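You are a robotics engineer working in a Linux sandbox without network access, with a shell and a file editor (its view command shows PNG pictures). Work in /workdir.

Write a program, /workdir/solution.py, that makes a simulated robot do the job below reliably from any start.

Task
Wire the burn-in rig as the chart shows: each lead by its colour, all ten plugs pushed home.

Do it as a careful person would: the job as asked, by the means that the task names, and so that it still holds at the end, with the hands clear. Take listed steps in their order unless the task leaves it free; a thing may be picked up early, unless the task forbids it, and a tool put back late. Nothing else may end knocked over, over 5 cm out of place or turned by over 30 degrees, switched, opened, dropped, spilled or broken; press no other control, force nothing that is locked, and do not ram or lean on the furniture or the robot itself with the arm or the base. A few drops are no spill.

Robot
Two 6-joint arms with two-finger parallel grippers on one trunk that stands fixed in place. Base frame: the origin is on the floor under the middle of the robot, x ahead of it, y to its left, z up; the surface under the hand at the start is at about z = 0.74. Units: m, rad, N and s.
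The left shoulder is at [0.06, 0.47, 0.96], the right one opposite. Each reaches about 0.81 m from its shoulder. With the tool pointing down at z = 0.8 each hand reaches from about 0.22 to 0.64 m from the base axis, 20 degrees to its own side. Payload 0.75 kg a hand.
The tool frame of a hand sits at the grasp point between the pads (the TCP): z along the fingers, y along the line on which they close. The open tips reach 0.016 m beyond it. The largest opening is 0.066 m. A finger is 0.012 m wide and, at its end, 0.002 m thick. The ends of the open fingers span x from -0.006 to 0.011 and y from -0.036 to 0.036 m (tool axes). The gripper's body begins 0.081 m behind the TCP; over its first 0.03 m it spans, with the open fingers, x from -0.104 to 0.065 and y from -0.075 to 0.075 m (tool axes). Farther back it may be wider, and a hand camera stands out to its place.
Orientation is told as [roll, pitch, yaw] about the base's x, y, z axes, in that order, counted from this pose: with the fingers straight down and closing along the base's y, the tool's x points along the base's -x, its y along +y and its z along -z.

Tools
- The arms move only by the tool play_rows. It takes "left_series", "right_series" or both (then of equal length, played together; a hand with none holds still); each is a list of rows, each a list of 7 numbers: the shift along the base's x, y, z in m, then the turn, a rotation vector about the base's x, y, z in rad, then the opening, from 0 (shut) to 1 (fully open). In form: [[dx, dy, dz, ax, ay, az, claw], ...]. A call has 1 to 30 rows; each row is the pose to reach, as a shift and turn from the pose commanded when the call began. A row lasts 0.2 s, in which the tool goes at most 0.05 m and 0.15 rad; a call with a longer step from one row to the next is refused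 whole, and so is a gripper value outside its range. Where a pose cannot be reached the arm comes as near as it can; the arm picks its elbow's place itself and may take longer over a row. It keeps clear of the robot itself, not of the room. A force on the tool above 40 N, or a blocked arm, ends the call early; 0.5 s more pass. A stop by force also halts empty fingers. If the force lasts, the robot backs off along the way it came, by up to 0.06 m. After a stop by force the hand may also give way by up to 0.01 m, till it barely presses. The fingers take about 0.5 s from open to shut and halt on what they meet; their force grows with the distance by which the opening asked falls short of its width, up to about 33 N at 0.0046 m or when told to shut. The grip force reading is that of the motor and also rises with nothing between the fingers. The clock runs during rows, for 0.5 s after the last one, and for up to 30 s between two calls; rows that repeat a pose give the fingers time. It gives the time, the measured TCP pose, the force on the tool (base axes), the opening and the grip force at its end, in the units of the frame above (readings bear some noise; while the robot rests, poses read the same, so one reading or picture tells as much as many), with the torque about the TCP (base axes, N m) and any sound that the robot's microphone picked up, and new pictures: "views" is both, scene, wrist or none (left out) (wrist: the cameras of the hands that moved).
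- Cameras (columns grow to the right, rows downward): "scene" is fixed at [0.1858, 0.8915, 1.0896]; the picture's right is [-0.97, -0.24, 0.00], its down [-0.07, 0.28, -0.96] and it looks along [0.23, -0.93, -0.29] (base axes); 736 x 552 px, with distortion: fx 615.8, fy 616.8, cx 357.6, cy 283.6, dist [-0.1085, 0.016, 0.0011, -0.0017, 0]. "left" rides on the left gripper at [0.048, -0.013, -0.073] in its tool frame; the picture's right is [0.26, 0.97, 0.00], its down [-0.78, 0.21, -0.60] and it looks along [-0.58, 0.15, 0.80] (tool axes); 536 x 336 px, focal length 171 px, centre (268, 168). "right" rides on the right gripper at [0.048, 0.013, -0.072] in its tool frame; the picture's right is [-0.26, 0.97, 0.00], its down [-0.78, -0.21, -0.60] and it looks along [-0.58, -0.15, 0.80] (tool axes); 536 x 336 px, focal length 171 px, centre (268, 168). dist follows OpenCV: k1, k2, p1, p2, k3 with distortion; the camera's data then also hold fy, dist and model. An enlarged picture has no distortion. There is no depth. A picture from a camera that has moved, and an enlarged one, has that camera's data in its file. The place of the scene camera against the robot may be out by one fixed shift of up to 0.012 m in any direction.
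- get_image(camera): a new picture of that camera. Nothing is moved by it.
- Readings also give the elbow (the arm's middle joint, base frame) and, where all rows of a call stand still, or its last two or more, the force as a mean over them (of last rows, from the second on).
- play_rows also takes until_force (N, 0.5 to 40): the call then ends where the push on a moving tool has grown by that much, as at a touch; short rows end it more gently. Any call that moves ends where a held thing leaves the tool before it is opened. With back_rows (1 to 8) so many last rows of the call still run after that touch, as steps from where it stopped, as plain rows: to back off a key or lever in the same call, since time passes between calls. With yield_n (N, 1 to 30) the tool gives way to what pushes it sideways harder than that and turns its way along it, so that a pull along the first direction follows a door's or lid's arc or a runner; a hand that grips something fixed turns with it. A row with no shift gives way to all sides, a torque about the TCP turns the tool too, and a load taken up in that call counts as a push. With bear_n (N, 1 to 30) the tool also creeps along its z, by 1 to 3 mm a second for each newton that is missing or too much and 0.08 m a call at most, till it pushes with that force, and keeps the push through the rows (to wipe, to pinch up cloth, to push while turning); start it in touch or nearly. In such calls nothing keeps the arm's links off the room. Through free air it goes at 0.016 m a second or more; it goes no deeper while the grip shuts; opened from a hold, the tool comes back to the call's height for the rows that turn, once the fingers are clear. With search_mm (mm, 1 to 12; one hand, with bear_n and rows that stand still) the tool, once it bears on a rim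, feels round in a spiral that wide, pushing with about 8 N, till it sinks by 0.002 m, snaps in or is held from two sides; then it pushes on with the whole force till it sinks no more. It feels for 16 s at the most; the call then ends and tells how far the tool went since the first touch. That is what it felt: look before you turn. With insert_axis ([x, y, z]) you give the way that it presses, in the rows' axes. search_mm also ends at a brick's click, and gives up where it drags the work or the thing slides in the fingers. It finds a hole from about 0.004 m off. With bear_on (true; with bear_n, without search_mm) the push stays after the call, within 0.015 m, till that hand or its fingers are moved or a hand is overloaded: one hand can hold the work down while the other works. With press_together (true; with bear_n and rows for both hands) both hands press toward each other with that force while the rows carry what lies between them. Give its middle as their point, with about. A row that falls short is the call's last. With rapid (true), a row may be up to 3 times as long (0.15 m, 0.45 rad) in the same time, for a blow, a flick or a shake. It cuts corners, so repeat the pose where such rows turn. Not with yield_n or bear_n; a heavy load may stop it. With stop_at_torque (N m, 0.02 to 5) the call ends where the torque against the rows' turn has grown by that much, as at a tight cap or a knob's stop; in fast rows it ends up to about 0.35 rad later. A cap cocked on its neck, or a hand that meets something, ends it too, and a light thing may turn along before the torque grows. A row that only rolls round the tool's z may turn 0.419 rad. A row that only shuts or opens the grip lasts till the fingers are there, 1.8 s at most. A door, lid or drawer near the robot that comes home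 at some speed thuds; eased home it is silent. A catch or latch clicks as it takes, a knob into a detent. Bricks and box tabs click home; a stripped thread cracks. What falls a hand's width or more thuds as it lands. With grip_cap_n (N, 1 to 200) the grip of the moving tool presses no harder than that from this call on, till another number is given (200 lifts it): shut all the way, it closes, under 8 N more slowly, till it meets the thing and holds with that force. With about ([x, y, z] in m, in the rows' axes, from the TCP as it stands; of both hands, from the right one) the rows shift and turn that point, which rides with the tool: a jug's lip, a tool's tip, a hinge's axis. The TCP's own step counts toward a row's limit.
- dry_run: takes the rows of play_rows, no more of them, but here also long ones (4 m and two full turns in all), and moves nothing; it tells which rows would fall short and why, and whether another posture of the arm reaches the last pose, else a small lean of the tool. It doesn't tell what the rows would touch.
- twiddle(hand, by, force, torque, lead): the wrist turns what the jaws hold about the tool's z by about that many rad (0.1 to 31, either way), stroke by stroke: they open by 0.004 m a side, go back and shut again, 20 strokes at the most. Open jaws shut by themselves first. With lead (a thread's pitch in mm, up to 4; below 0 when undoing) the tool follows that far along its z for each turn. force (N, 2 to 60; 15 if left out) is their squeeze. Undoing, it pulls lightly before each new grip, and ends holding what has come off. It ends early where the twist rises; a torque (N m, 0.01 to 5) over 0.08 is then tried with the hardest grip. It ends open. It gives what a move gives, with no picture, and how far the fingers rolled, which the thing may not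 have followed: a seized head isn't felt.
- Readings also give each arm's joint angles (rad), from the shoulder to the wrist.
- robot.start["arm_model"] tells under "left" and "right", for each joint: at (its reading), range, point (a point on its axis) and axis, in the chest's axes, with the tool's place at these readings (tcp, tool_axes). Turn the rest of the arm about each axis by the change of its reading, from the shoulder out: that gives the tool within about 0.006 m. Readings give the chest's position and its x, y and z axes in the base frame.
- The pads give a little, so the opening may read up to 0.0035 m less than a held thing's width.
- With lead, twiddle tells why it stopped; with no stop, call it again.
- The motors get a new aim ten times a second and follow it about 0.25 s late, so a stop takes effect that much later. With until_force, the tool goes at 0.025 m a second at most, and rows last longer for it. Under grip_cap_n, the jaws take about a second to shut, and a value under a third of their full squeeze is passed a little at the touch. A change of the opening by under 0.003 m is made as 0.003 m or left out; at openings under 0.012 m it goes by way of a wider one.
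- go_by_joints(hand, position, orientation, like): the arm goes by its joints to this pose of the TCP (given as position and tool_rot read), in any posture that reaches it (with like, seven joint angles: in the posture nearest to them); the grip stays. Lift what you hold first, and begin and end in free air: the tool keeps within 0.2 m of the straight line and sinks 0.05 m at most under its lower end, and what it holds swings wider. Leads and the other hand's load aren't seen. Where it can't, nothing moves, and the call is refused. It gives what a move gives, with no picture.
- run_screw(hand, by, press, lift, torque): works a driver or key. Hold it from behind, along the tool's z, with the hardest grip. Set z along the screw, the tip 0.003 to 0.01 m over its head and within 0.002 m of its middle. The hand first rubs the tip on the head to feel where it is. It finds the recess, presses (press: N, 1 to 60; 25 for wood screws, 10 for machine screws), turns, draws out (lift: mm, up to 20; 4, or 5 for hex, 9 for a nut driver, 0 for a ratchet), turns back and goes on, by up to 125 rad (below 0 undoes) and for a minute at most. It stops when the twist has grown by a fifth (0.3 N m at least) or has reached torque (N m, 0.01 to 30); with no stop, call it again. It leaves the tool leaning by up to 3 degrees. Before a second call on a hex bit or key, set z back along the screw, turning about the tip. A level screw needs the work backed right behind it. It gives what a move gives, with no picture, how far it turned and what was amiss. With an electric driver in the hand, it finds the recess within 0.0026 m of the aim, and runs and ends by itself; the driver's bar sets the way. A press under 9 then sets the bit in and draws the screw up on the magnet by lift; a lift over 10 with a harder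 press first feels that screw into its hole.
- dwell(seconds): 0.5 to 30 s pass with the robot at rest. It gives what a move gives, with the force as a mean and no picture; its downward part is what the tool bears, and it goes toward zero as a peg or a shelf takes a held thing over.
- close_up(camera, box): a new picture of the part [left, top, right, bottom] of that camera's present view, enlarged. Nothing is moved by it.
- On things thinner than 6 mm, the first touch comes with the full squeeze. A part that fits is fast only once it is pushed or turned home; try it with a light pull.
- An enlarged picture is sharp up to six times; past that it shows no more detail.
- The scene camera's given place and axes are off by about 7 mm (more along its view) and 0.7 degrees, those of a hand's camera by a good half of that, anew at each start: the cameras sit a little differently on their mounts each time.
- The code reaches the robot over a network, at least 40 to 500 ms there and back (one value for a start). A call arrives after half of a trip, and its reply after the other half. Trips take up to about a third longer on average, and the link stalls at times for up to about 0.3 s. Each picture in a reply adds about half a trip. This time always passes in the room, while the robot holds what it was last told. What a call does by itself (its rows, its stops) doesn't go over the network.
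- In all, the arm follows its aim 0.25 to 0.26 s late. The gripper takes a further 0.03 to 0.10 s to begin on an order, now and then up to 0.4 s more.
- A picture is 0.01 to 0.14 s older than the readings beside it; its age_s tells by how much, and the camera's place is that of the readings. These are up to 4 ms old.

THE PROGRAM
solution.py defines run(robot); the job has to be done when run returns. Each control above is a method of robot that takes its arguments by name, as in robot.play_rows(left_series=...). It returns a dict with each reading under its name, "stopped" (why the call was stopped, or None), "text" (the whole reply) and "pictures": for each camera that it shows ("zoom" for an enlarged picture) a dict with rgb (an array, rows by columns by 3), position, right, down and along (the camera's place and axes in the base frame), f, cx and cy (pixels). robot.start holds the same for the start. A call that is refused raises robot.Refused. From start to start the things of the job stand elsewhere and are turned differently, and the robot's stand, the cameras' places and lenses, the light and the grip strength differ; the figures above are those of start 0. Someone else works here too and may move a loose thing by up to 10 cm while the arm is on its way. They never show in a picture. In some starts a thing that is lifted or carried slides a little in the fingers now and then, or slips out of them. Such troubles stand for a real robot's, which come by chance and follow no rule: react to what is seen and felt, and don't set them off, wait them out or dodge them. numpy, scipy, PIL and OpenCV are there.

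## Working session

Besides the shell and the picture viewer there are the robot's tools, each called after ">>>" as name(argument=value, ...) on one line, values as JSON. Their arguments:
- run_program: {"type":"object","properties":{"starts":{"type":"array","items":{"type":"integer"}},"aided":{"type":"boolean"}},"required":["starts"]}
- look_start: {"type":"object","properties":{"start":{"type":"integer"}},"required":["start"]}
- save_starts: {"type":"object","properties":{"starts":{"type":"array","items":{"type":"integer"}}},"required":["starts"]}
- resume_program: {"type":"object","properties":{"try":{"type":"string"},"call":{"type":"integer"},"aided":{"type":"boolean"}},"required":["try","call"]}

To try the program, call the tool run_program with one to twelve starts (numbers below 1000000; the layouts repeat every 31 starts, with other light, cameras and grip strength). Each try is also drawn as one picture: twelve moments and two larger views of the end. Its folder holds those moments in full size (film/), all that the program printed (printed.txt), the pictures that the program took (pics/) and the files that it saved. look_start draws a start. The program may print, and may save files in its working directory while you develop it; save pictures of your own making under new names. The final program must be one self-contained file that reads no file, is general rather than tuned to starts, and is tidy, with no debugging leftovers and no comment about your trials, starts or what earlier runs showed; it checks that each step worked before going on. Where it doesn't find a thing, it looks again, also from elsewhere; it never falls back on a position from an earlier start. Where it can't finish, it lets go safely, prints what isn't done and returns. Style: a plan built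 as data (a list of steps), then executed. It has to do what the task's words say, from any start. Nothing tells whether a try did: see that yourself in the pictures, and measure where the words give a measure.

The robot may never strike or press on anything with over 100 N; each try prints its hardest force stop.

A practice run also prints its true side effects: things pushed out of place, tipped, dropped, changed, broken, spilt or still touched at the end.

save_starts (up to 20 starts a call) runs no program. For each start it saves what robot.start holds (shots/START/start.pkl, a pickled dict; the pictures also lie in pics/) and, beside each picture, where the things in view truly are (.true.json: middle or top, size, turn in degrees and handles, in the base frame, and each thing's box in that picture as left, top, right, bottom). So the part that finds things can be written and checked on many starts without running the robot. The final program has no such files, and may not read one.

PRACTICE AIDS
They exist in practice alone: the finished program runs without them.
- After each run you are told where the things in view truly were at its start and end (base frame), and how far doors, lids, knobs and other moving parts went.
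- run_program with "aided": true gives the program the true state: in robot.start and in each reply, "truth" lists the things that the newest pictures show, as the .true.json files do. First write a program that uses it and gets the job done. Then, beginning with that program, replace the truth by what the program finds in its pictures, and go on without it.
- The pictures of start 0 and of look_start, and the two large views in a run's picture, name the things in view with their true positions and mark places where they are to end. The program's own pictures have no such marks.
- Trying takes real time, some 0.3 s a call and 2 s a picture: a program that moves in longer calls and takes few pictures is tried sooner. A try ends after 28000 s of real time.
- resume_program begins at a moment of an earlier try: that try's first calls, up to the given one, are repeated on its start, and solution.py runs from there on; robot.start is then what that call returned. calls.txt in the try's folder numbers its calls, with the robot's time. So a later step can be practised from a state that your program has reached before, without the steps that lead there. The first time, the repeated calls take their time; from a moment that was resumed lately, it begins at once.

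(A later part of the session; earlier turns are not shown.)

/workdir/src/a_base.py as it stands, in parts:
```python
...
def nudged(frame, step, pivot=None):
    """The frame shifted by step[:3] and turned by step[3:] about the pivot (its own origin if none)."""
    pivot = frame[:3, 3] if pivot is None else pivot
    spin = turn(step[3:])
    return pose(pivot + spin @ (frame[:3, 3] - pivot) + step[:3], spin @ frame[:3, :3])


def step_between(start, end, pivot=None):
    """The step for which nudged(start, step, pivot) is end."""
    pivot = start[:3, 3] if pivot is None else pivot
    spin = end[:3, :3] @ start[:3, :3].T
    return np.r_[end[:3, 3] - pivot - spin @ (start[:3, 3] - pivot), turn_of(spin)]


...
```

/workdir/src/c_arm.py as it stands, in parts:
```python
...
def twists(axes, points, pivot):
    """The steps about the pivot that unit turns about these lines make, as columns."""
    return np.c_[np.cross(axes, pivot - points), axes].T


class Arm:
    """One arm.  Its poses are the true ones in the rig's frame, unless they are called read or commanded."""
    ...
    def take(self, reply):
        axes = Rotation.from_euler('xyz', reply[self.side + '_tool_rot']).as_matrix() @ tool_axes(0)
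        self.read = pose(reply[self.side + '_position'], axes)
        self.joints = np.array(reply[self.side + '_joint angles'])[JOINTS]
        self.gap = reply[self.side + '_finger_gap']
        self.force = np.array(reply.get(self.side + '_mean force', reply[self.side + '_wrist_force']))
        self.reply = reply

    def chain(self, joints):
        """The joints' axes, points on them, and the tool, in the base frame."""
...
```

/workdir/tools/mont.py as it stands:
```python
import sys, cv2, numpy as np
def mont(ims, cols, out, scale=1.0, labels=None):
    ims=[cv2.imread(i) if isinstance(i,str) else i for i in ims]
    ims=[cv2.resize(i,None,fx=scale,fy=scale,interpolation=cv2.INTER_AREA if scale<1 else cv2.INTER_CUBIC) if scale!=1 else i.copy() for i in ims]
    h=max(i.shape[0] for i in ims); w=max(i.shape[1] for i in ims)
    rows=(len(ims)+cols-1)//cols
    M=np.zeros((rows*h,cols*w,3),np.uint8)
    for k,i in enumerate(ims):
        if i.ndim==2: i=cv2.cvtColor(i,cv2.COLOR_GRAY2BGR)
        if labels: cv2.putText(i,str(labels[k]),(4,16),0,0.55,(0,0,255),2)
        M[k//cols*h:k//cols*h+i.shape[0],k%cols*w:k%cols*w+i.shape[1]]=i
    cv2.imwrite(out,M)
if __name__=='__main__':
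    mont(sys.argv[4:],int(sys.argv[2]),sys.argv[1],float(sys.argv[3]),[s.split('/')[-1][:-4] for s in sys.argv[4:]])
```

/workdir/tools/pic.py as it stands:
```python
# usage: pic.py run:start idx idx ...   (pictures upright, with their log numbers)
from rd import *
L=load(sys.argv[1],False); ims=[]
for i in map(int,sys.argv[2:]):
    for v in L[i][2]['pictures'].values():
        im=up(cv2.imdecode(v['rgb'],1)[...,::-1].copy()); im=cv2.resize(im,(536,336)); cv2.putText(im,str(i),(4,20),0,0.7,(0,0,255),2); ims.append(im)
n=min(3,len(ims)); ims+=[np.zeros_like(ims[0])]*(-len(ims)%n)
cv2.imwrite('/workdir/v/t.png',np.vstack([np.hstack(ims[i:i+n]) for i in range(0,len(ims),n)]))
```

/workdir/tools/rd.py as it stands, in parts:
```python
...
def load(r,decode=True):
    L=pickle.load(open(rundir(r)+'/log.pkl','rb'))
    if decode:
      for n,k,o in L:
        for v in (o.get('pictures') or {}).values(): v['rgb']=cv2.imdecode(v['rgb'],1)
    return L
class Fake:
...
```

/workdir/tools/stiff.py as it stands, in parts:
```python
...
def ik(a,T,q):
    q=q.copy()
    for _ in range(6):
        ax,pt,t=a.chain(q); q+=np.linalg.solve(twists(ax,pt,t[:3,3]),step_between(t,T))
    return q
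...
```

```bash
cd /workdir && grep -v -E "spot|sight 0\.[6-9]|sight 0.00" runs/012_start15/trace.txt | cut -c1-220; cat tools/rd.py tools/stiff.py; ls runs/012_start15
```

```text
  15 #7 seat 201 [ 1.1 -2.5 -2.4 -7.4 -0.1 -4.7]
  19 #10 lock 0.94
  59 #30 seat 186 [ 0.1 -1.5 1.4 -4.5 -7.1 8.7]
  64 #33 lock 0.95
  90 #47 TRY blue SOURCE 2
  99 #50 GRIP [-17.5 270.1 5.2] 94.38 (left relay 38.00 0.20 3.14 -0.43 12.00) 14.91 ([-108. 59. 6.] 90.00)
 108 #53 not there
 108 #53 TRY blue SOURCE 2
 116 #56 GRIP [-17.3 269.8 5.1] 94.28 (left relay 50.00 0.20 3.14 -0.43 7.00) 17.28 ([-108. 59. 6.] 90.00)
 126 #59 not there
 126 #59 TRY blue SOURCE 2
 134 #62 GRIP [-17.2 270.1 5.1] 94.19 (left relay 38.00 0.20 3.14 -0.43 12.00) 20.17 ([-108. 59. 6.] 90.00)
 143 #65 not there
 143 #65 TRY blue SOURCE 2
 152 #68 GRIP [-17.5 270. 5.2] 94.17 (left relay 50.00 0.20 3.14 -0.43 7.00) 22.28 ([-108. 59. 6.] 90.00)
 161 #71 not there
 161 #71 TRY blue SOURCE 2
 169 #74 GRIP [-17.7 269.8 5.2] 94.20 (left relay 38.00 0.20 3.14 -0.43 12.00) 24.48 ([-108. 59. 6.] 90.00)
 178 #77 not there
 178 #77 TRY blue SOURCE 2
 187 #80 GRIP [-17.2 270.4 5.1] 94.22 (left relay 50.00 0.20 3.14 -0.43 7.00) 27.28 ([-108. 59. 6.] 90.00)
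 196 #83 not there
 196 #83 TRY blue SOURCE 2
 205 #86 GRIP [-17.5 269.8 5.1] 94.23 (left relay 38.00 0.20 3.14 -0.43 12.00) 29.86 ([-108. 59. 6.] 90.00)
 214 #89 not there
 214 #89 TRY blue SOURCE 2
 222 #92 GRIP [-17.1 270.3 5.2] 94.52 (left relay 50.00 0.20 3.14 -0.43 7.00) 32.28 ([-108. 59. 6.] 90.00)
 231 #95 not there
 231 #95 TRY blue SOURCE 2
 240 #98 GRIP [-17.2 270.2 5.1] 94.23 (left relay 38.00 0.20 3.14 -0.43 12.00) 35.23 ([-108. 59. 6.] 90.00)
 249 #101 not there
 249 #101 TRY blue SOURCE 2
 257 #104 GRIP [-17.6 269.9 5.1] 94.21 (left relay 50.00 0.20 3.14 -0.43 7.00) 37.28 ([-108. 59. 6.] 90.00)
 266 #107 not there
 266 #107 TRY yellow DOCK B
 275 #110 GRIP [-50.7 360.8 5.6] 88.24 (left direct 14.00 0.27 0 0 12.00) 1.36 False
 293 #112 lowered [ 2.6 -1.3 1.5 -6.6 -11.4 0.1]
 295 #112 gripped 18.90
 300 #125 held 0.90 [ -0.4 -0. 0.1 17.5 -13.2 1.3]
 304 #129 held 0.93 [-0. -0.1 0.1 -2.8 -3.1 -2.7]
 306 #131 held 0.94 [-0.1 -0. 0.2 1.2 -1.6 0.4]
 312 #131 before [-11.4 0.5 0.5 1.6 2.4 -1.4]
 330 #131 press None None [-13.5 5.3 2.6] 18.90
 330 #131 no snap [ -2.9 -0.6 1.5 48.6 49.7 -23. ]
 348 #131 press stopped in row 3 (left hand): the force on the tool passed its limit at 40 N (the readings are from after the stop); the commanded pose is now the measured one snap [-15.8 4.8 0.1] 18.90
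 353 #141 home? DOCK B 0.94 [ 0.8 0.2 0.7 1.3 8.8 -15.3]
 353 #141 SEATED DOCK B
 353 #141 TRY yellow SOURCE 1
 362 #144 GRIP [ -67.2 -131.9 5.8] -106.63 (right relay 50.00 0.00 0 0 12.00) 18.15 ([-120. -104. 6.] -90.00)
 378 #146 lowered [-0.5 -2.6 8. -7.2 6.1 1. ]
 380 #146 gripped 0.00
 384 #146 TRY yellow SOURCE 1
 387 #159 GRIP [ -66.8 -132.3 6.1] -106.35 (right relay 50.00 0.00 3.14 0 12.00) 19.69 ([-120. -104. 6.] -90.00)
 403 #162 lowered [-0.1 -0.2 0.3 -1.3 2.2 0.1]
 406 #162 gripped 2.70
 409 #162 laying 2.70
 424 #162 TRY yellow SOURCE 1
 435 #183 GRIP [-115.8 -105.7 6.1] -70.45 (right relay 38.00 0.00 0 0 12.00) 12.18 ([-168. 46. 6.] -90.00)
 454 #185 lowered [0.1 0.7 0.5 0.5 1.1 1.6]
 456 #185 gripped 6.30
 461 #185 laying 6.30
 468 #185 TRY yellow SOURCE 1
 471 #202 GRIP [-158.3 43.3 5.5] -44.52 (left direct 11.00 0.27 0 0 12.00) 3.87 False
 493 #205 lowered [-0.6 -1.1 0.9 -2.5 1.4 -5.8]
 495 #205 gripped 18.90
 499 #217 held 0.82 [ 0.2 0.3 -1.1 40.9 23.1 6.2]
 504 #222 held 0.82 [ 0.2 0.1 -0. 3.4 -15. -1.1]
 511 #227 held 0.82 [-0.1 -0.1 0.1 -6.9 -3.2 -3. ]
 517 #227 before [-9.8 -1.1 2.1 -7.9 -3. -1.6]
 536 #227 press None None [-14.2 9. 1.4] 18.90
 536 #227 no snap [ -2.7 0. -2.1 57.4 79.8 -29.3]
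 553 #227 press None None [-16.9 8.3 -1.1] 18.90
 555 #236 held 0.82 [ -0.4 0.3 0.8 0.6 -85.1 8.2]
 558 #236 STOP stopped in row 3 (left hand): the force on the tool passed its limit at 40 N (the readings are from after the stop); the commanded pose is now the measured one
 558 #239 held 0.84 [ -0.3 -0.9 -0.3 -17.9 88.7 -38.2]
 563 #243 held 0.96 [ 0.2 0.2 0. -5.4 -17.9 4.7]
 569 #243 before [-10.4 -0.1 0.6 -2.6 -0.3 -2.2]
 584 #243 press stopped in row 3 (left hand): the force on the tool passed its limit at 40 N (the readings are from after the stop); the commanded pose is now the measured one snap [-14.6 8.4 4.3] 18.90
 589 #252 home? SOURCE 1 0.99 [ 0.6 -0. 0.2 5.3 8.8 -6.2]
 589 #252 SEATED SOURCE 1
 589 #252 TRY white SOURCE DC
 601 #257 GRIP [ -16.1 -359.9 6.3] -72.88 (right relay 7.00 0.40 3.14 0 12.00) 9.89 ([ -72. -344. 6.] -90.00)
 624 #260 lowered [-1.3 -0.4 0.6 -0.5 4.7 -3.7]
 626 #260 gripped 10.70
 629 #260 laying 10.70
 638 #260 TRY white SOURCE DC
 646 #279 GRIP [ -72.8 -343.9 5.9] -87.31 (right direct 14.00 0.35 0 0 12.00) 0.72 False
 663 #281 lowered [-1. 1.1 0.6 4.1 2.4 8.1]
 665 #281 gripped 10.50
 670 #293 held 0.87 [ 0.5 0.1 -2. 0. -16. -12.1]
 674 #297 held 0.89 [ 0.3 0. -0.1 0. -15.7 5.2]
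 677 #300 held 0.85 [ 0. 0. 0. 0. -11.5 2. ]
 683 #300 before [-11.1 -0. 0.1 0.9 3.9 2.3]
 698 #300 press stopped in row 3 (right hand): it sank and bears again, or is held from two sides; the commanded pose is now the measured one snap [-13.6 -4.5 2. ] 10.50
 704 #309 home? SOURCE DC 0.90 [ -1.4 -0.2 1.1 -14.5 2.5 30.5]
 704 #309 SEATED SOURCE DC
 704 #309 TRY blue DOCK D
 709 #311 GRIP [-108.4 -287. 5.5] -95.07 (right direct 14.00 0.45 0 0 12.00) 0.08 False
 727 #313 lowered [ 1.1 0.5 0.5 3.3 -1.3 2.9]
 729 #313 gripped 18.90
 734 #326 held 0.98 [ 0. 0.3 -0.9 0.9 -20.8 -0.8]
 738 #330 held 0.99 [ 0.1 -0. -0. 3.4 -1.3 0.3]
 744 #334 held 0.99 [-0.1 0. 0.1 -1.3 0.7 -0.2]
 750 #334 before [-10.6 0.3 -0.4 3. 1.5 0.7]
 756 #334 press stopped in row 3 (right hand): it sank and bears again, or is held from two sides; the commanded pose is now the measured one snap [-15.8 -2.2 4.7] 18.90
 762 #343 home? DOCK D 0.99 [ 0.1 0.1 0.7 3.7 33.5 2. ]
 762 #343 SEATED DOCK D
 762 #343 TRY white POWER DC
 770 #346 GRIP [-119.1 354.9 5.9] 117.79 (left direct 14.00 0.35 0 0 12.00) 1.01 False
 789 #348 lowered [ 0.3 1.3 1.7 2.6 -2.1 -1.4]
 791 #348 gripped 10.70
 798 #362 held 0.89 [ 1.4 -0. -2.4 -0. 24.8 17.3]
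 803 #367 held 0.85 [ -0.4 -0.1 0.3 0. -26.3 -7.7]
 808 #371 held 0.89 [-0.4 -0.1 0.3 0. 0.7 -2.1]
 814 #371 before [-12.7 0.4 -0.1 -2.1 2.8 5.3]
 819 #371 press stopped in row 3 (left hand): it sank and bears again, or is held from two sides; the commanded pose is now the measured one snap [-12.7 2.2 5.5] 10.50
 824 #380 home? POWER DC 0.95 [ 0.2 0.1 1.1 11.3 6.1 -0.6]
 824 #380 SEATED POWER DC
 824 #380 TRY red DOCK A
 829 #382 GRIP [-127. 394.7 5.5] 88.11 (left direct 14.00 0.45 0 0 12.00) 0.08 False
 841 #384 lowered [-2. 1.2 1.3 1.1 3.2 10.8]
 843 #384 gripped 18.90
 847 #392 held 0.96 [-0.1 0. -0.7 4. -8.6 11.3]
 852 #396 held 0.98 [-0.1 0. 0.1 0.5 -3.9 -0.1]
 857 #400 held 0.96 [-0.1 -0. 0.1 -0.2 -0.4 -1.2]
 863 #400 before [-9.3 0.2 0.6 1.8 -6.7 -7.2]
 870 #400 press stopped in row 3 (left hand): it sank and bears again, or is held from two sides; the commanded pose is now the measured one snap [-12.5 4.6 5.8] 18.90
 876 #409 home? DOCK A 0.99 [ 0.3 -0.3 0.8 6.7 11.2 -7. ]
 876 #409 SEATED DOCK A
 876 #409 TRY red SOURCE 3
 884 #412 GRIP [-187.9 -161.7 5.3] -88.41 (right direct 14.00 0.45 0 0 12.00) 0.08 False
 902 #414 lowered [-0.9 2.1 0.3 6.3 2.6 0.5]
 904 #414 gripped 18.90
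 906 #414 STOP stopped in row 7 (right hand): the held thing left the tool; the commanded pose is now the measured one
 906 #426 INSERT FAILED 0.00
 913 #426 laying 0.00
 927 #426 TRY red SOURCE 3
 938 #443 GRIP [-169.9 -164.6 5.4] -79.89 (right direct 14.00 0.45 0 0 12.00) 0.08 False
 951 #445 lowered [-1. 0.2 0.3 -1.7 5.9 2.8]
 954 #445 gripped 18.90
 958 #454 held 0.99 [ 0. 0.3 -0.8 8.1 -9.6 -5.7]
 962 #458 held 0.99 [-0. -0. 0. 0.6 -1.5 -0. ]
 965 #460 held 0.99 [-0.1 0. 0. 0. -0.6 0.4]
 970 #460 before [-9.5 2.7 1.2 8.2 -1. 2. ]
 981 #460 press stopped in row 3 (right hand): it sank and bears again, or is held from two sides; the commanded pose is now the measured one None [-13.1 -7.2 4.4] 18.90
 981 #460 no snap [ -3.3 -0.1 -0.1 -30.5 51. 39.9]
 995 #460 press stopped in row 3 (right hand): it sank and bears again, or is held from two sides; the commanded pose is now the measured one snap [-14.3 -6.6 4.4] 18.90
1000 #470 home? SOURCE 3 0.99 [-0.1 -0.5 0.3 -9.2 11.3 61.8]
1000 #470 SEATED SOURCE 3
1000 #470 TRY green DOCK C
1005 #472 GRIP [-217.5 -317.5 5.3] -90.56 (right relay 14.00 0.00 0 -0.11 12.00) 9.10 ([-180. -299. 6.] -90.00)
1024 #474 lowered [ 1.9 1.1 -0.2 3.4 -10.5 -2.1]
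1026 #474 gripped 18.90
1029 #474 laying 18.90
1037 #474 TRY green DOCK C
1040 #492 GRIP [-178.8 -301.9 5.1] -90.19 (right direct 14.00 0.45 0 0 12.00) 0.08 False
1059 #494 lowered [-2. -0.7 0.3 -4.8 2.7 -1.5]
1061 #494 gripped 18.90
1066 #507 held 0.99 [ -0.2 0.3 -0. 0.7 -83.3 -2.6]
1070 #511 held 0.99 [ 0. 0. -0. -0.4 -4.3 0.4]
1074 #514 held 0.99 [-0.1 0. 0.1 1.6 0.4 0.7]
1080 #514 before [-9. -0.3 0.6 0.6 -1.5 1. ]
1084 #514 press stopped in row 3 (right hand): it sank and bears again, or is held from two sides; the commanded pose is now the measured one snap [-12.9 -5. 5.3] 18.90
1090 #523 home? DOCK C 0.99 [ 0.7 0.3 0.2 -1.9 14.8 1.7]
1090 #523 SEATED DOCK C
1090 #523 TRY green SOURCE 4
1101 #528 GRIP [-220.3 273.3 5.3] 85.90 (left relay 14.00 0.00 0 0.11 12.00) 9.10 ([-132. 164. 6.] 90.00)
1114 #530 lowered [ 1.8 -0.1 0.7 -1.8 -4.2 11.1]
1116 #530 gripped 18.90
1121 #530 laying 18.90
1135 #530 TRY green SOURCE 4
1139 #549 GRIP [-125.8 166.1 5.4] 65.50 (right direct 14.00 0.45 0 0 12.00) 0.08 False
1164 #552 lowered [-0. 2.5 -0.2 8.8 -1.3 2.6]
1167 #552 gripped 18.90
1171 #566 held 0.97 [ 0.3 0.4 -1.9 -6.8 -5.1 10.3]
1178 #572 held 0.98 [ 0. -0. 0. -0.7 -2.1 -2.4]
1182 #575 held 0.99 [-0.2 0. 0.1 0.1 1.4 -1.3]
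1188 #575 before [-10.8 -0.2 0.3 -3.6 -0.5 4.7]
1196 #575 press stopped in row 3 (right hand): it sank and bears again, or is held from two sides; the commanded pose is now the measured one snap [-13.5 -7.7 4.7] 18.90
1201 #584 home? SOURCE 4 1.00 [ 0.6 0.3 0.3 -12.7 18.2 -0.9]
1201 #584 SEATED SOURCE 4
import sys,pickle,glob,os; sys.path[:0]=['/workdir/src','/workdir/tools']
import cv2,numpy as np
from mont import mont
np.set_printoptions(precision=2, suppress=True, linewidth=200)
def rundir(r): return r if os.path.isdir(str(r)) else ("/workdir/runs/%03d_start%s"%(int(r.split(":")[0]),r.split(":")[1]) if ":" in str(r) else glob.glob(f"/workdir/runs/{int(r):03d}_*")[0])
def load(r,decode=True):
    L=pickle.load(open(rundir(r)+'/log.pkl','rb'))
    if decode:
      for n,k,o in L:
        for v in (o.get('pictures') or {}).values(): v['rgb']=cv2.imdecode(v['rgb'],1)
    return L
class Fake:
    def __init__(s,start): s.start=start
def bgr(p,scale=1):
    im=np.clip(p.rgb[...,::-1],0,255).astype(np.uint8).copy()
    return im if scale==1 else cv2.resize(im,None,fx=scale,fy=scale,interpolation=cv2.INTER_CUBIC)
def dots(im,px,col=(0,0,255),scale=1,r=0):
    for u in np.asarray(px).reshape(-1,2):
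        if np.abs(u).max()<5000: cv2.circle(im,tuple(int(v) for v in (u+.5)*scale),r,col,-1)
    return im
def up(im): return cv2.rotate(im,cv2.ROTATE_180)
def shots(L,Arm,Picture):
    """stations: dict(tag, side, reply, pics)"""
    out=[];tag=None;last=L[0][2]
    for n,k,o in L[1:]:
        if n=='note': tag=k; continue
        if 'left_position' in o: last=o
        for c,v in (o.get('pictures') or {}).items():
            if c=='scene': continue
            side=k.get('camera',c)
            if out and out[-1]['side']==side and out[-1]['mv'] is mv: out[-1]['pics'].append(Picture(v))
            else: out.append(dict(tag=tag,side=side,reply=last,pics=[Picture(v)],mv=mv))
        if n not in('get_image','close_up'): mv=o
    return out
from rd import *
from c_arm import *
def ik(a,T,q):
    q=q.copy()
    for _ in range(6):
        ax,pt,t=a.chain(q); q+=np.linalg.solve(twists(ax,pt,t[:3,3]),step_between(t,T))
    return q
for r in sys.argv[1:]:
  L=load(r); arms={s:Arm(Fake(L[0][2]),s) for s in('left','right')}; D=[]; prev={}
  for n,k,o in L[1:]:
    if n!='play_rows': continue
    side='left' if 'left_series' in k else 'right'; a=arms[side]; a.take(o)
    a.command=a.read if o['stopped'] else nudged(a.command,np.array(k[side+'_series'][-1][:6]))
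    q=ik(a,a.read,a.joints); qc=ik(a,a.command,a.joints); ax,pt,t=a.chain(q)
    tau=twists(ax,pt,t[:3,3]).T@np.r_[a.force,o[side+'_moment']]
    if side in prev and not o['stopped'] and 'bear_n' not in k and np.abs(q-prev[side][2]).max()<0.03 and a.joints[4]>0.3: D.append(np.r_[qc-q-prev[side][0],tau-prev[side][1]])
    prev[side]=(qc-q,tau,q)
  D=np.array(D)
  print(r,len(D),[ (round(float(-(D[:,i]@D[:,6+i])/(D[:,i]@D[:,i])),1), round(float(np.corrcoef(D[:,i],D[:,6+i])[0,1]),2)) for i in range(6)])
calls.txt
film
film.png
log.pkl
pics
printed.txt
solution.py
trace.txt
```

View /workdir/start0/pics/000_scene.png

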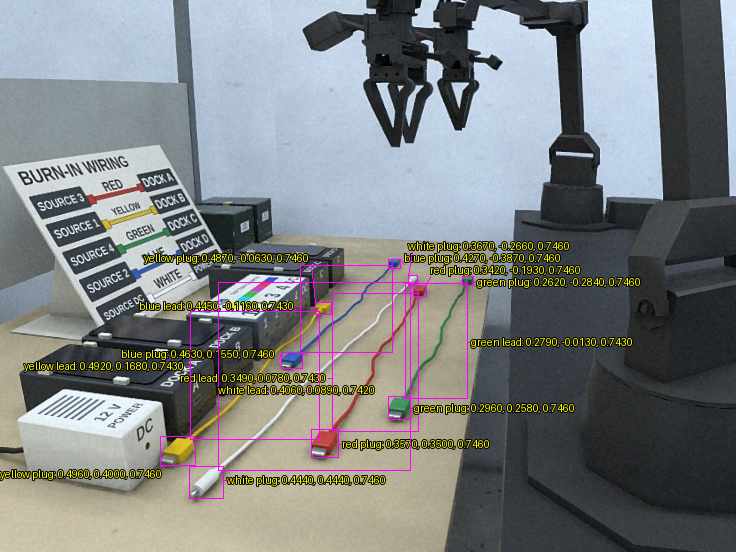

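```bash
cd /workdir && sed -n '128,142p' runs/012_start15/calls.txt | cut -c1-250; cat runs/012_start15/printed.txt | head; cd tools && python -c "
from rd import *
L=load('12:15',False)
for i in (135,136,137): print(i,L[i][0],{k:v for k,v in L[i][1].items() if 'series' not in k}); print(L[i][2]['text'])
print(L[131][2]['state']['base'])
"
```

```text
128 304.3 s get_image
129 305.0 s close_up
130 306.5 s play_rows
131 307.0 s close_up
132 308.6 s play_rows
133 309.9 s play_rows
134 311.2 s play_rows
135 312.5 s play_rows
136 330.4 s play_rows
137 348.1 s play_rows
138 350.2 s play_rows
139 351.7 s play_rows
140 353.2 s play_rows
141 353.6 s close_up
142 357.4 s play_rows
True True True True True True True 10
FAILED blue SOURCE 2
seated 9
135 play_rows {}
time: 312.5
left_position: [0.4309, 0.124, 0.7827]
left_tool_rot: [0.028, -0.269, -0.091]
left_wrist_force: [-4.4, 4.3, 1.1]
left_moment: [-0.07, 0.01, 0.08]
left_finger_gap: 0.0189
left_finger_force: 33.1
left_joint angles: [0.829, 0.668, 0.0, 1.559, -0.295, 0.756, 0.941]
left_elbow: [0.2171, 0.298, 1.158]
right_position: [0.288, -0.4498, 1.0039]
right_tool_rot: [0.04, 0.07, -0.005]
right_wrist_force: [0.3, 0.7, 0.4]
right_moment: [0.01, 0.02, 0.0]
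right_finger_gap: 0.0659
right_finger_force: 0.2
right_joint angles: [0.051, -0.367, 0.0, 2.135, 0.045, 1.442, 0.049]
right_elbow: [0.008, -0.473, 1.2606]
left joints allow a turn about the tool's z of: [4.014, -2.094]
chest position: [-0.0001, -0.0, 0.9599]
chest axes: [[1.0, 0.0, 0.0], [0.0, 1.0, 0.0], [0.0, 0.0, 1.0]]
136 play_rows {'bear_n': 20, 'search_mm': 4, 'insert_axis': [0.9999659345222434, 0.008254077480649814, 0.0]}
time: 330.4
left_position: [0.4402, 0.123, 0.7845]
left_tool_rot: [0.074, -0.218, -0.12]
left_wrist_force: [-11.0, -1.5, -0.2]
left_mean force: [-13.53, 5.31, 2.56]
left_moment: [-0.03, 0.09, 0.1]
left_finger_gap: 0.0189
left_finger_force: 33.3
left_joint angles: [0.815, 0.714, 0.0, 1.456, -0.257, 0.867, 0.857]
left_elbow: [0.226, 0.2941, 1.148]
right_position: [0.288, -0.4498, 1.0039]
right_tool_rot: [0.04, 0.07, -0.005]
right_wrist_force: [0.7, -0.4, -0.3]
right_mean force: [0.02, -0.04, -0.05]
right_moment: [-0.01, -0.01, 0.04]
right_finger_gap: 0.0659
right_finger_force: 0.1
right_joint angles: [0.051, -0.367, 0.0, 2.135, 0.045, 1.442, 0.049]
right_elbow: [0.008, -0.473, 1.2606]
left joints allow a turn about the tool's z of: [3.84, -2.094]
the left tool went since the first touch: [0.0043, 0.0002, 0.0019]
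chest position: [-0.0004, -0.0, 0.9599]
chest axes: [[1.0, 0.0, 0.0003], [0.0, 1.0, -0.0001], [-0.0003, 0.0001, 1.0]]
137 play_rows {'bear_n': 30, 'search_mm': 4, 'insert_axis': [0.9999659345222434, 0.008254077480649814, 0.0]}
time: 348.1
left_position: [0.4449, 0.1234, 0.7835]
left_tool_rot: [0.085, -0.187, -0.131]
left_wrist_force: [-0.1, 0.4, 2.9]
left_mean force: [-15.77, 4.79, 0.13]
left_moment: [-0.16, -0.12, 0.04]
left_finger_gap: 0.0189
left_finger_force: 32.9
left_joint angles: [0.803, 0.74, 0.0, 1.401, -0.232, 0.92, 0.813]
left_elbow: [0.2312, 0.2928, 1.1412]
right_position: [0.288, -0.4498, 1.0039]
right_tool_rot: [0.04, 0.07, -0.005]
right_wrist_force: [0.5, 0.3, -0.1]
right_mean force: [0.01, -0.02, 0.04]
right_moment: [-0.01, 0.02, -0.02]
right_finger_gap: 0.0659
right_finger_force: 0.0
right_joint angles: [0.051, -0.367, 0.0, 2.135, 0.045, 1.442, 0.049]
right_elbow: [0.008, -0.473, 1.2606]
left joints allow a turn about the tool's z of: [3.84, -2.094]
the left tool went since the first touch: [0.0049, -0.0002, -0.0011]
chest position: [-0.0001, 0.0001, 0.9599]
chest axes: [[1.0, 0.0, 0.0001], [0.0, 1.0, -0.0001], [-0.0001, 0.0001, 1.0]]
heard: snap
stops so far: 1, the hardest at 40 N
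stopped in row 3 (left hand): the force on the tool passed its limit at 40 N (the readings are from after the stop); the commanded pose is now the measured one
[[ 1.    0.01  0.   -0.46]
 [-0.01  1.    0.    0.05]
 [ 0.    0.    1.   -0.74]
 [ 0.    0.    0.    1.  ]]
```

```bash
cd /workdir && cp solution.py cache/dev_012.py && cat > solution.py <<'EOF'
import numpy as np, pickle
def run(robot):
    log=[]
    ax=[0.9999659345222434, 0.008254077480649814, 0.0]
    def go(step,rest=3,**kw):
        o=robot.play_rows(left_series=[[*map(float,step),0.0]]*rest,**kw)
        log.append((list(step),kw,{k:v for k,v in o.items() if k!='pictures'}))
        return o
    z=np.zeros(6); e=np.eye(6)
    go(z)
    for i in range(6): go(0.0025*e[0])
    for k in (1,2,3,4,5,0):
        s=0.006 if k<3 else 0.05
        for m in ((1,-2,1) if k else (-1,-1,2)): go(m*s*e[k])
    for f in (10,20,30):
        try:
            o=go(z,rest=10,bear_n=f,insert_axis=ax)
        except robot.Refused as r:
            print('refused',r); break
        print(f,o['stopped'],o.get('heard'))
        if o.get('heard'): break
    pickle.dump(log,open('log.pkl','wb'))
EOF
```

```text
(no output)
```

>>> resume_program(try="012_start15", call=135)

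```text
start 15: the program ran to its end; ended at 359 s after 28 calls; force stops 1, the hardest at 40 N; side effects: burn yellow lead a is still touched; picture: runs/013_start15/film.png
truly, at the start (base frame, m): red lead middle [0.311, 0.057, 0.743]; red plug middle [0.331, 0.328, 0.746], turned -4.0 degrees; red plug middle [0.29, -0.214, 0.746], turned 176.0 degrees; yellow lead middle [0.415, 0.067, 0.744]; yellow plug middle [0.407, 0.297, 0.746], turned -2.0 degrees; yellow plug middle [0.393, -0.16, 0.748], turned 165.0 degrees; green lead middle [0.241, -0.083, 0.743]; green plug middle [0.24, 0.189, 0.746], turned 0.0 degrees; green plug middle [0.241, -0.354, 0.746], turned -180.0 degrees; blue lead middle [0.401, -0.058, 0.743]; blue plug middle [0.442, 0.206, 0.746], turned 5.0 degrees; blue plug middle [0.352, -0.324, 0.746], turned 171.0 degrees; white lead middle [0.397, -0.094, 0.743]; white plug middle [0.347, 0.259, 0.746], turned 7.0 degrees; white plug middle [0.449, -0.447, 0.746], turned -169.0 degrees; wiring chart middle [0.796, -0.174, 0.873], turned -82.0 degrees
truly, at the end (base frame, m): red lead middle [0.311, 0.057, 0.743]; red plug middle [0.331, 0.328, 0.746], turned -4.0 degrees; red plug middle [0.29, -0.214, 0.746], turned 176.0 degrees; yellow lead middle [0.363, 0.024, 0.746]; yellow plug middle [0.44, 0.125, 0.756], turned -90.0 degrees; yellow plug middle [0.395, -0.168, 0.746], turned 164.0 degrees; green lead middle [0.241, -0.083, 0.743]; green plug middle [0.24, 0.189, 0.746], turned 0.0 degrees; green plug middle [0.241, -0.354, 0.746], turned -180.0 degrees; blue lead middle [0.401, -0.058, 0.743]; blue plug middle [0.442, 0.206, 0.746], turned 5.0 degrees; blue plug middle [0.351, -0.324, 0.746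], turned 171.0 degrees; white lead middle [0.397, -0.094, 0.743]; white plug middle [0.346, 0.259, 0.746], turned 7.0 degrees; white plug middle [0.448, -0.447, 0.746], turned -169.0 degrees
10 None None
20 None None
30 stopped in row 7 (left hand): the force on the tool passed its limit at 40 N (the readings are from after the stop); the commanded pose is now the measured one None
```

```bash
cd /workdir && python -c "
import pickle,numpy as np
np.set_printoptions(precision=1,suppress=True,linewidth=250)
L=pickle.load(open('runs/013_start15/log.pkl','rb'))
p0=np.array(L[0][2]['left_position']); r0=np.array(L[0][2]['left_tool_rot']); c=np.zeros(6)
for s,kw,o in L:
    c+=s
    print(o['time'],c*1000,(np.array(o['left_position'])-p0)*1000,(np.array(o['left_tool_rot'])-r0)*1000,np.array(o.get('left_mean force',[0,0,0])),np.array(o['left_moment'])*100,kw.get('bear_n',''),o.get('heard',''))
print(L[-2][2]['text'])
"
```

```text
313.9 [0. 0. 0. 0. 0. 0.] [0. 0. 0.] [0. 0. 0.] [-3.9  3.9  1.1] [-10.   0.   7.]  
315.5 [2.5 0.  0.  0.  0.  0. ] [ 2.7  0.8 -0.7] [2. 0. 0.] [-4.4  4.3  1.1] [-4. -5.  3.]  
316.9 [5. 0. 0. 0. 0. 0.] [ 3.5 -0.1 -0.3] [ 2.  0. -1.] [-6.2  5.5  2.3] [ -4. -10.   1.]  
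318.5 [7.5 0.  0.  0.  0.  0. ] [ 4.4 -0.8 -0.1] [ 5.  5. -4.] [-8.2  5.8  2.5] [-3. -4.  5.]  
320.0 [10.  0.  0.  0.  0.  0.] [ 4.9 -1.1 -0.1] [ 7.  7. -7.] [-9.3  6.5  3.9] [ -2. -10.   7.]  
321.6 [12.5  0.   0.   0.   0.   0. ] [ 4.8 -1.   0. ] [ 9. 11. -9.] [-11.5   7.7   4.8] [ -4. -10.   9.]  
323.1 [15.  0.  0.  0.  0.  0.] [ 5.2 -1.  -0.1] [14. 18. -7.] [-15.2  11.    8.3] [ -1. -19.  16.]  
324.7 [15.  6.  0.  0.  0.  0.] [ 5.8 -1.1 -0.7] [ 12.  16. -10.] [-7.9  1.5  9.8] [22.  1. 18.]  
326.3 [15. -6.  0.  0.  0.  0.] [ 6.1 -1.4 -0.5] [21. 26. -5.] [-18.5  14.1  10.4] [ -4. -19.   9.]  
327.8 [15.  0.  0.  0.  0.  0.] [ 6.2 -1.5 -1.2] [19. 24. -5.] [-10.5   5.5  11.1] [25.  4. 29.]  
329.4 [15.  0.  6.  0.  0.  0.] [ 6.1 -1.4 -1.2] [19. 24. -7.] [-11.9   6.3   7.2] [  2. -16.  11.]  
330.9 [15.  0. -6.  0.  0.  0.] [ 6.6 -1.4 -2.3] [17. 23. -5.] [-14.1   9.   13.8] [30.  7. 19.]  
332.4 [15.  0.  0.  0.  0.  0.] [ 6.6 -1.3 -2.5] [17. 23. -7.] [-12.9   8.    9.9] [  9. -18.  13.]  
334.0 [15.  0.  0. 50.  0.  0.] [ 6.9 -1.5 -2. ] [ 59.  28. -19.] [-12.9   8.8   5.5] [-10.  -1.  -6.]  
335.5 [ 15.   0.   0. -50.   0.   0.] [ 6.4 -1.  -4.4] [-24.  21.   9.] [-9.8  3.9 10.1] [42. -1. 26.]  
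337.0 [15.  0.  0.  0.  0.  0.] [ 6.5 -1.  -4.2] [11. 21. -9.] [-11.    6.7   2.4] [-7.  6. -1.]  
338.5 [15.  0.  0.  0. 50.  0.] [ 7.  -1.  -3.1] [14. 68. -5.] [-12.1   8.3   3.3] [ 0. -7. 13.]  
340.1 [ 15.   0.   0.   0. -50.   0.] [ 6.4 -1.7 -5. ] [ 25. -17. -10.] [-8.7  2.5  8.2] [12.  4. 11.]  
341.7 [15.  0.  0.  0.  0.  0.] [ 6.3 -1.1 -4.5] [10. 14. -5.] [-9.1  6.   0.2] [-6. -2.  5.]  
343.2 [15.  0.  0.  0.  0. 50.] [ 6.6 -1.9 -4.4] [ 7. 14. 35.] [-9.1  5.3  0.3] [-10.   8.  -7.]  
344.7 [ 15.   0.   0.   0.   0. -50.] [ 6.7 -0.6 -4.8] [ 19.  26. -47.] [-9.5  4.3  9.7] [33. -7. 38.]  
346.2 [15.  0.  0.  0.  0.  0.] [ 6.6 -1.1 -4.7] [ 10.  25. -15.] [-9.5  4.7  3.3] [ 5.  4. -6.]  
347.8 [9. 0. 0. 0. 0. 0.] [ 6.4 -1.2 -5.2] [ 7. 16. -7.] [-2.8 -1.5  4.8] [12. -1.  6.]  
349.3 [3. 0. 0. 0. 0. 0.] [ 6.1 -1.1 -5.3] [ 0.  5. -8.] [ 3.8 -5.5 -0.5] [ 6.  3. -8.]  
350.9 [15.  0.  0.  0.  0.  0.] [ 6.2 -1.1 -5. ] [ 9. 19. -9.] [-9.5  6.   0.3] [-5. -3.  4.]  
353.8 [15.  0.  0.  0.  0.  0.] [ 6.7 -1.2 -5. ] [ 14.  28. -10.] [-14.7   9.5   6.2] [  1. -12.   9.] 10 
356.7 [15.  0.  0.  0.  0.  0.] [ 8.6 -1.4 -8.5] [ 28.  53. -15.] [-24.1  15.6  10.5] [  0. -21.  24.] 20 
358.8 [15.  0.  0.  0.  0.  0.] [ 14.   -1.  -16.1] [ 44.  86. -21.] [-29.1  18.3   8.8] [ 2. 34.  3.] 30 
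time: 356.7
left_position: [0.4397, 0.1226, 0.7742]
left_tool_rot: [0.056, -0.216, -0.106]
left_wrist_force: [-26.2, 16.3, 10.5]
left_mean force: [-24.07, 15.61, 10.48]
left_moment: [0.0, -0.21, 0.24]
left_finger_gap: 0.0189
left_finger_force: 32.9
left_joint angles: [0.812, 0.73, 0.0, 1.463, -0.246, 0.836, 0.864]
left_elbow: [0.228, 0.293, 1.1439]
right_position: [0.288, -0.4498, 1.0037]
right_tool_rot: [0.04, 0.07, -0.005]
right_wrist_force: [0.5, -1.0, -0.3]
right_mean force: [-0.01, 0.12, -0.16]
right_moment: [0.01, 0.02, 0.0]
right_finger_gap: 0.0659
right_finger_force: 0.1
right_joint angles: [0.051, -0.367, 0.0, 2.135, 0.045, 1.442, 0.049]
right_elbow: [0.0079, -0.473, 1.2611]
left joints allow a turn about the tool's z of: [3.84, -2.094]
chest position: [-0.0006, 0.0002, 0.9599]
chest axes: [[1.0, 0.0, 0.0006], [0.0, 1.0, -0.0002], [-0.0006, 0.0002, 1.0]]
```

View /workdir/runs/013_start15/film.png

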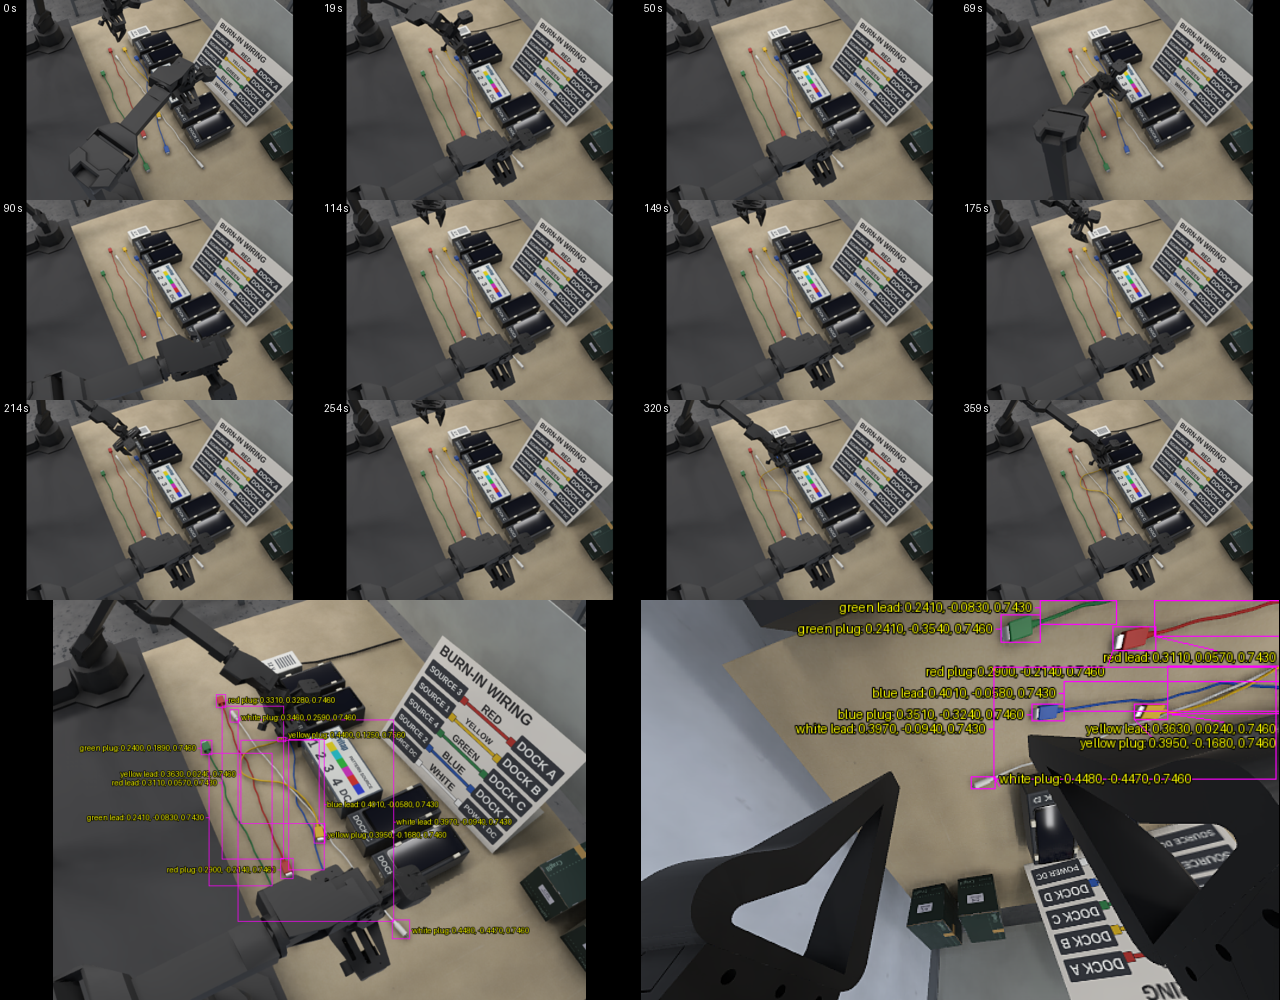

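```bash
cd /workdir/tools && cat > stiff2.py <<'EOF'
from rd import *
from c_arm import *
from stiff import ik
L0=load('12:15',False); L0[0][2]['pictures']=load('12:15')[0][2]['pictures'] if 0 else {k:dict(v,rgb=cv2.imdecode(v['rgb'],1)) for k,v in L0[0][2]['pictures'].items()}
a=Arm(Fake(L0[0][2]),'left')
for n,k,o in L0[1:136]:
    if n=='play_rows' and 'left_series' in k:
        a.take(o); a.command=a.read if o['stopped'] else nudged(a.command,np.array(k['left_series'][-1][:6]))
print('cmd-read',step_between(a.read,a.command)*1000)
L=pickle.load(open('../runs/013_start15/log.pkl','rb')); D=[]
for s,kw,o in L[:-3]:
    a.take(o); a.command=nudged(a.command,np.array(s))
    q=ik(a,a.read,a.joints); qc=ik(a,a.command,a.joints); ax,pt,t=a.chain(q); J=twists(ax,pt,t[:3,3])
    tau=J.T@np.r_[a.force,o['left_moment']]; D.append(np.r_[qc-q,tau]); print((qc-q)*1000,tau)
D=np.array(D); K=[]
for i in range(6):
    p=np.polyfit(D[:,i],D[:,6+i],1); K.append(-p[0]); print(i,p,np.corrcoef(D[:,i],D[:,6+i])[0,1])
C=J@np.diag(1/np.array(K))@J.T; print(C[:,:3]*1000)
EOF
python stiff2.py; python - <<'EOF'
import pickle
s=pickle.load(open('/workdir/shots/0/start.pkl','rb')); print(s['arm_model']['left'])
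EOF
```

```text
cmd-read [  3.07  -0.89   2.5    0.59 -25.6    2.26]
[  4.82  -3.62   2.64 -33.99  -9.75  31.42] [-0.17  0.34  1.71  0.23  0.97  0.09]
[  5.63  -4.6    1.62 -31.6   -9.4   30.  ] [-0.11  0.47  1.94  0.17  1.09  0.04]
[  1.76  -2.37  -1.09 -30.67  -9.74  26.39] [0.07 0.2  2.34 0.2  1.41 0.02]
[ -1.08  -2.61   1.26 -34.26 -17.26  29.63] [0.58 0.4  2.92 0.44 1.72 0.06]
[ -4.45  -0.51  -2.51 -33.96 -18.69  28.72] [ 0.7  -0.11  2.98  0.45  1.91  0.07]
[ -7.68   3.03  -8.3  -35.55 -20.98  28.28] [ 1.01 -0.18  3.58  0.61  2.3   0.1 ]
[-10.67   2.63  -6.63 -38.11 -31.72  25.68] [ 0.95 -1.11  4.42  0.64  3.17  0.16]
[-18.3   -9.98  15.49 -39.68 -39.2   24.43] [ 2.   -3.69 -0.11  0.48  1.06  0.12]
[ -1.49   6.09 -13.76 -40.81 -36.91  33.78] [ 1.   -1.43  5.45  0.7   3.98  0.1 ]
[ -9.93  -6.35   7.65 -41.58 -44.73  28.18] [ 1.27 -3.46  1.32  0.51  2.07  0.22]
[ -9.82 -17.58   5.15 -37.59 -31.19  24.43] [ 1.65 -1.53  2.63  0.64  2.1   0.11]
[ -8.83   4.03   7.21 -45.85 -51.7   34.48] [ 1.3  -3.88  2.52  0.5   3.01  0.11]
[ -8.56  -8.     5.46 -41.74 -38.09  30.76] [ 1.33 -2.48  2.68  0.49  2.48  0.11]
[ -5.69  -4.9    1.44 -47.98 -28.86  35.1 ] [ 1.21 -0.17  4.01  0.72  2.65 -0.03]
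[-11.24 -14.9   12.27 -34.52 -49.22  21.43] [ 1.66 -3.14  1.1   0.42  1.77  0.15]
[ -6.83  -7.56  -2.68 -43.35 -23.94  33.95] [1.31 1.04 3.97 0.75 2.2  0.01]
[ -9.2   -9.49   3.41 -29.39 -34.71  18.81] [0.92 0.87 4.36 0.65 2.67 0.13]
[ -7.88 -16.05  15.02 -57.69 -44.92  46.76] [ 1.99 -2.68  0.76  0.57  1.21  0.07]
[ -9.1   -5.98  -8.48 -34.18 -16.14  20.3 ] [0.81 1.76 3.84 0.63 1.91 0.06]
[ -7.57  -5.01  -9.81 -39.98  -9.18  34.87] [ 1.26  1.66  3.65  0.71  1.78 -0.04]
[ -8.92 -14.63   9.58 -37.91 -42.99  18.19] [ 1.29 -3.    1.14  0.47  1.79  0.29]
[ -5.06  -9.16  -0.72 -50.07 -24.35  46.44] [ 1.59  0.16  2.86  0.59  1.77 -0.07]
[  1.65 -18.21  13.33 -44.84 -20.98  42.36] [ 1.46 -2.2  -0.91  0.25  0.03  0.03]
[  9.95 -22.77  19.62 -41.5   -7.89  49.17] [ 0.84 -0.89 -2.3  -0.08 -1.27 -0.09]
[ -7.34  -7.47  -6.51 -41.79 -17.62  31.57] [0.99 1.78 3.91 0.65 1.94 0.05]
0 [-61.29   0.74] -0.6837908646823512
1 [52.23 -0.48] 0.21446912231986504
2 [-180.55    2.87] -0.8792783467741528
3 [-7.76  0.19] -0.24857351835777555
4 [-34.55   0.89] -0.4600950905602232
5 [-7.09  0.29] -0.6925431047806461
[[ 4.03  2.68 -0.31]
 [ 2.68  3.96  1.07]
 [-0.31  1.07 -4.46]
 [ 6.3   8.55  7.6 ]
 [-9.59 -3.8   2.99]
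 [-3.82  1.35 -2.5 ]]
{'at': [0.8861, 0.1871, 0.0, 1.37096, 0.0, 1.60518, 0.88331], 'range': [[-3.05433, 3.05433], [-1.81514, 1.22173], [0.0, 0.0], [0.03491, 3.10669], [-3.05433, 3.05433], [-1.8326, 2.19911], [-3.05433, 3.05433]], 'point': [[0.06, 0.47, -0.048], [0.06, 0.47, 0.0], [0.06, 0.47, 0.0], [0.1323, 0.3815, 0.2837], [0.2588, 0.2266, 0.2862], [0.322, 0.1491, 0.2875], [0.3206, 0.1509, 0.1828]], 'axis': [[0.0, 0.0, -1.0], [0.7746, 0.6325, 0.0], [0.0, 0.0, 0.0], [0.7746, 0.6325, 0.0], [-0.6324, 0.7745, -0.0128], [0.7746, 0.6325, 0.0], [0.0137, -0.0167, 0.9998]], 'slides': [False, False, False, False, False, False, False], 'tcp': [0.3194, 0.1525, 0.0878], 'tool_axes': [[-0.9999, 0.0019, 0.013], [0.0021, 0.9999, 0.0167], [-0.0129, 0.0167, -0.9998]]}
```

```bash
cd /workdir/tools && python pic.py 12:15 9 10 13 15 17 32 && grep -n "chart" ../shots/0/*.true.json ../shots/0/pics/*.true.json | head -3 | cut -c1-300; python - <<'EOF'
import json,glob
for s in range(31):
    t={}
    for f in glob.glob(f'/workdir/shots/{s}/**/*.true.json',recursive=True):
        d=json.load(open(f))
        if s==0 and not t: print(str(d)[:600])
        for o in (d if isinstance(d,list) else d.get('things',[])):
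            if 'chart' in o['name']: t=o
    print(s,{k:v for k,v in t.items() if k not in('name','box')})
EOF
```

```text
{'time_s': 0.0, 'things': [{'name': 'red lead', 'centre': [0.349, 0.078, 0.743], 'corners': [[0.343, -0.172, 0.746], [0.343, -0.172, 0.746], [0.356, 0.328, 0.746], [0.356, 0.328, 0.746]], 'top_z': 0.746, 'box': [332, 293, 418, 431]}, {'name': 'red plug', 'centre': [0.357, 0.35, 0.746], 'size': [0.02, 0.012, 0.047], 'yaw': -1.0, 'tilt': 90, 'foot_top_z': [0.74, 0.752], 'box': [311, 429, 338, 457]}, {'name': 'red plug', 'centre': [0.342, -0.193, 0.746], 'size': [0.02, 0.012, 0.047], 'yaw': 179.0, 'tilt': 90, 'foot_top_z': [0.74, 0.752], 'box': [413, 285, 426, 296]}, {'name': 'yellow lead', 'cent
{'time_s': 0.0, 'things': [{'name': 'red lead', 'centre': [0.349, 0.078, 0.743], 'corners': [[0.343, -0.172, 0.746], [0.343, -0.172, 0.746], [0.356, 0.328, 0.746], [0.356, 0.328, 0.746]], 'top_z': 0.746, 'box': [245, 53, 506, 115]}, {'name': 'red plug', 'centre': [0.357, 0.35, 0.746], 'size': [0.02, 0.012, 0.047], 'yaw': -1.0, 'tilt': 90, 'foot_top_z': [0.74, 0.752], 'box': [503, 42, 536, 59]}, {'name': 'red plug', 'centre': [0.342, -0.193, 0.746], 'size': [0.02, 0.012, 0.047], 'yaw': 179.0, 'tilt': 90, 'foot_top_z': [0.74, 0.752], 'box': [225, 110, 245, 122]}, {'name': 'yellow lead', 'centre'
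{'time_s': 0.0, 'things': [{'name': 'red lead', 'centre': [0.349, 0.078, 0.743], 'corners': [[0.343, -0.172, 0.746], [0.343, -0.172, 0.746], [0.356, 0.328, 0.746], [0.356, 0.328, 0.746]], 'top_z': 0.746, 'box': [90, 49, 345, 112]}, {'name': 'red plug', 'centre': [0.357, 0.35, 0.746], 'size': [0.02, 0.012, 0.047], 'yaw': -1.0, 'tilt': 90, 'foot_top_z': [0.74, 0.752], 'box': [344, 108, 366, 120]}, {'name': 'red plug', 'centre': [0.342, -0.193, 0.746], 'size': [0.02, 0.012, 0.047], 'yaw': 179.0, 'tilt': 90, 'foot_top_z': [0.74, 0.752], 'box': [59, 38, 91, 55]}, {'name': 'yellow lead', 'centre': [
0 {}
1 {}
2 {}
3 {}
4 {}
5 {}
6 {}
7 {}
8 {}
9 {}
10 {}
11 {}
12 {}
13 {}
14 {}
15 {'centre': [0.796, -0.174, 0.873], 'size': [0.42, 0.193, 0.265], 'yaw': -82.0, 'tilt': 0, 'foot_top_z': [0.74, 1.005]}
16 {}
17 {}
18 {}
19 {}
20 {}
21 {}
22 {}
23 {}
24 {}
25 {}
26 {}
27 {}
28 {}
29 {}
30 {}grep: ../shots/0/*.true.json: No such file or directory
```

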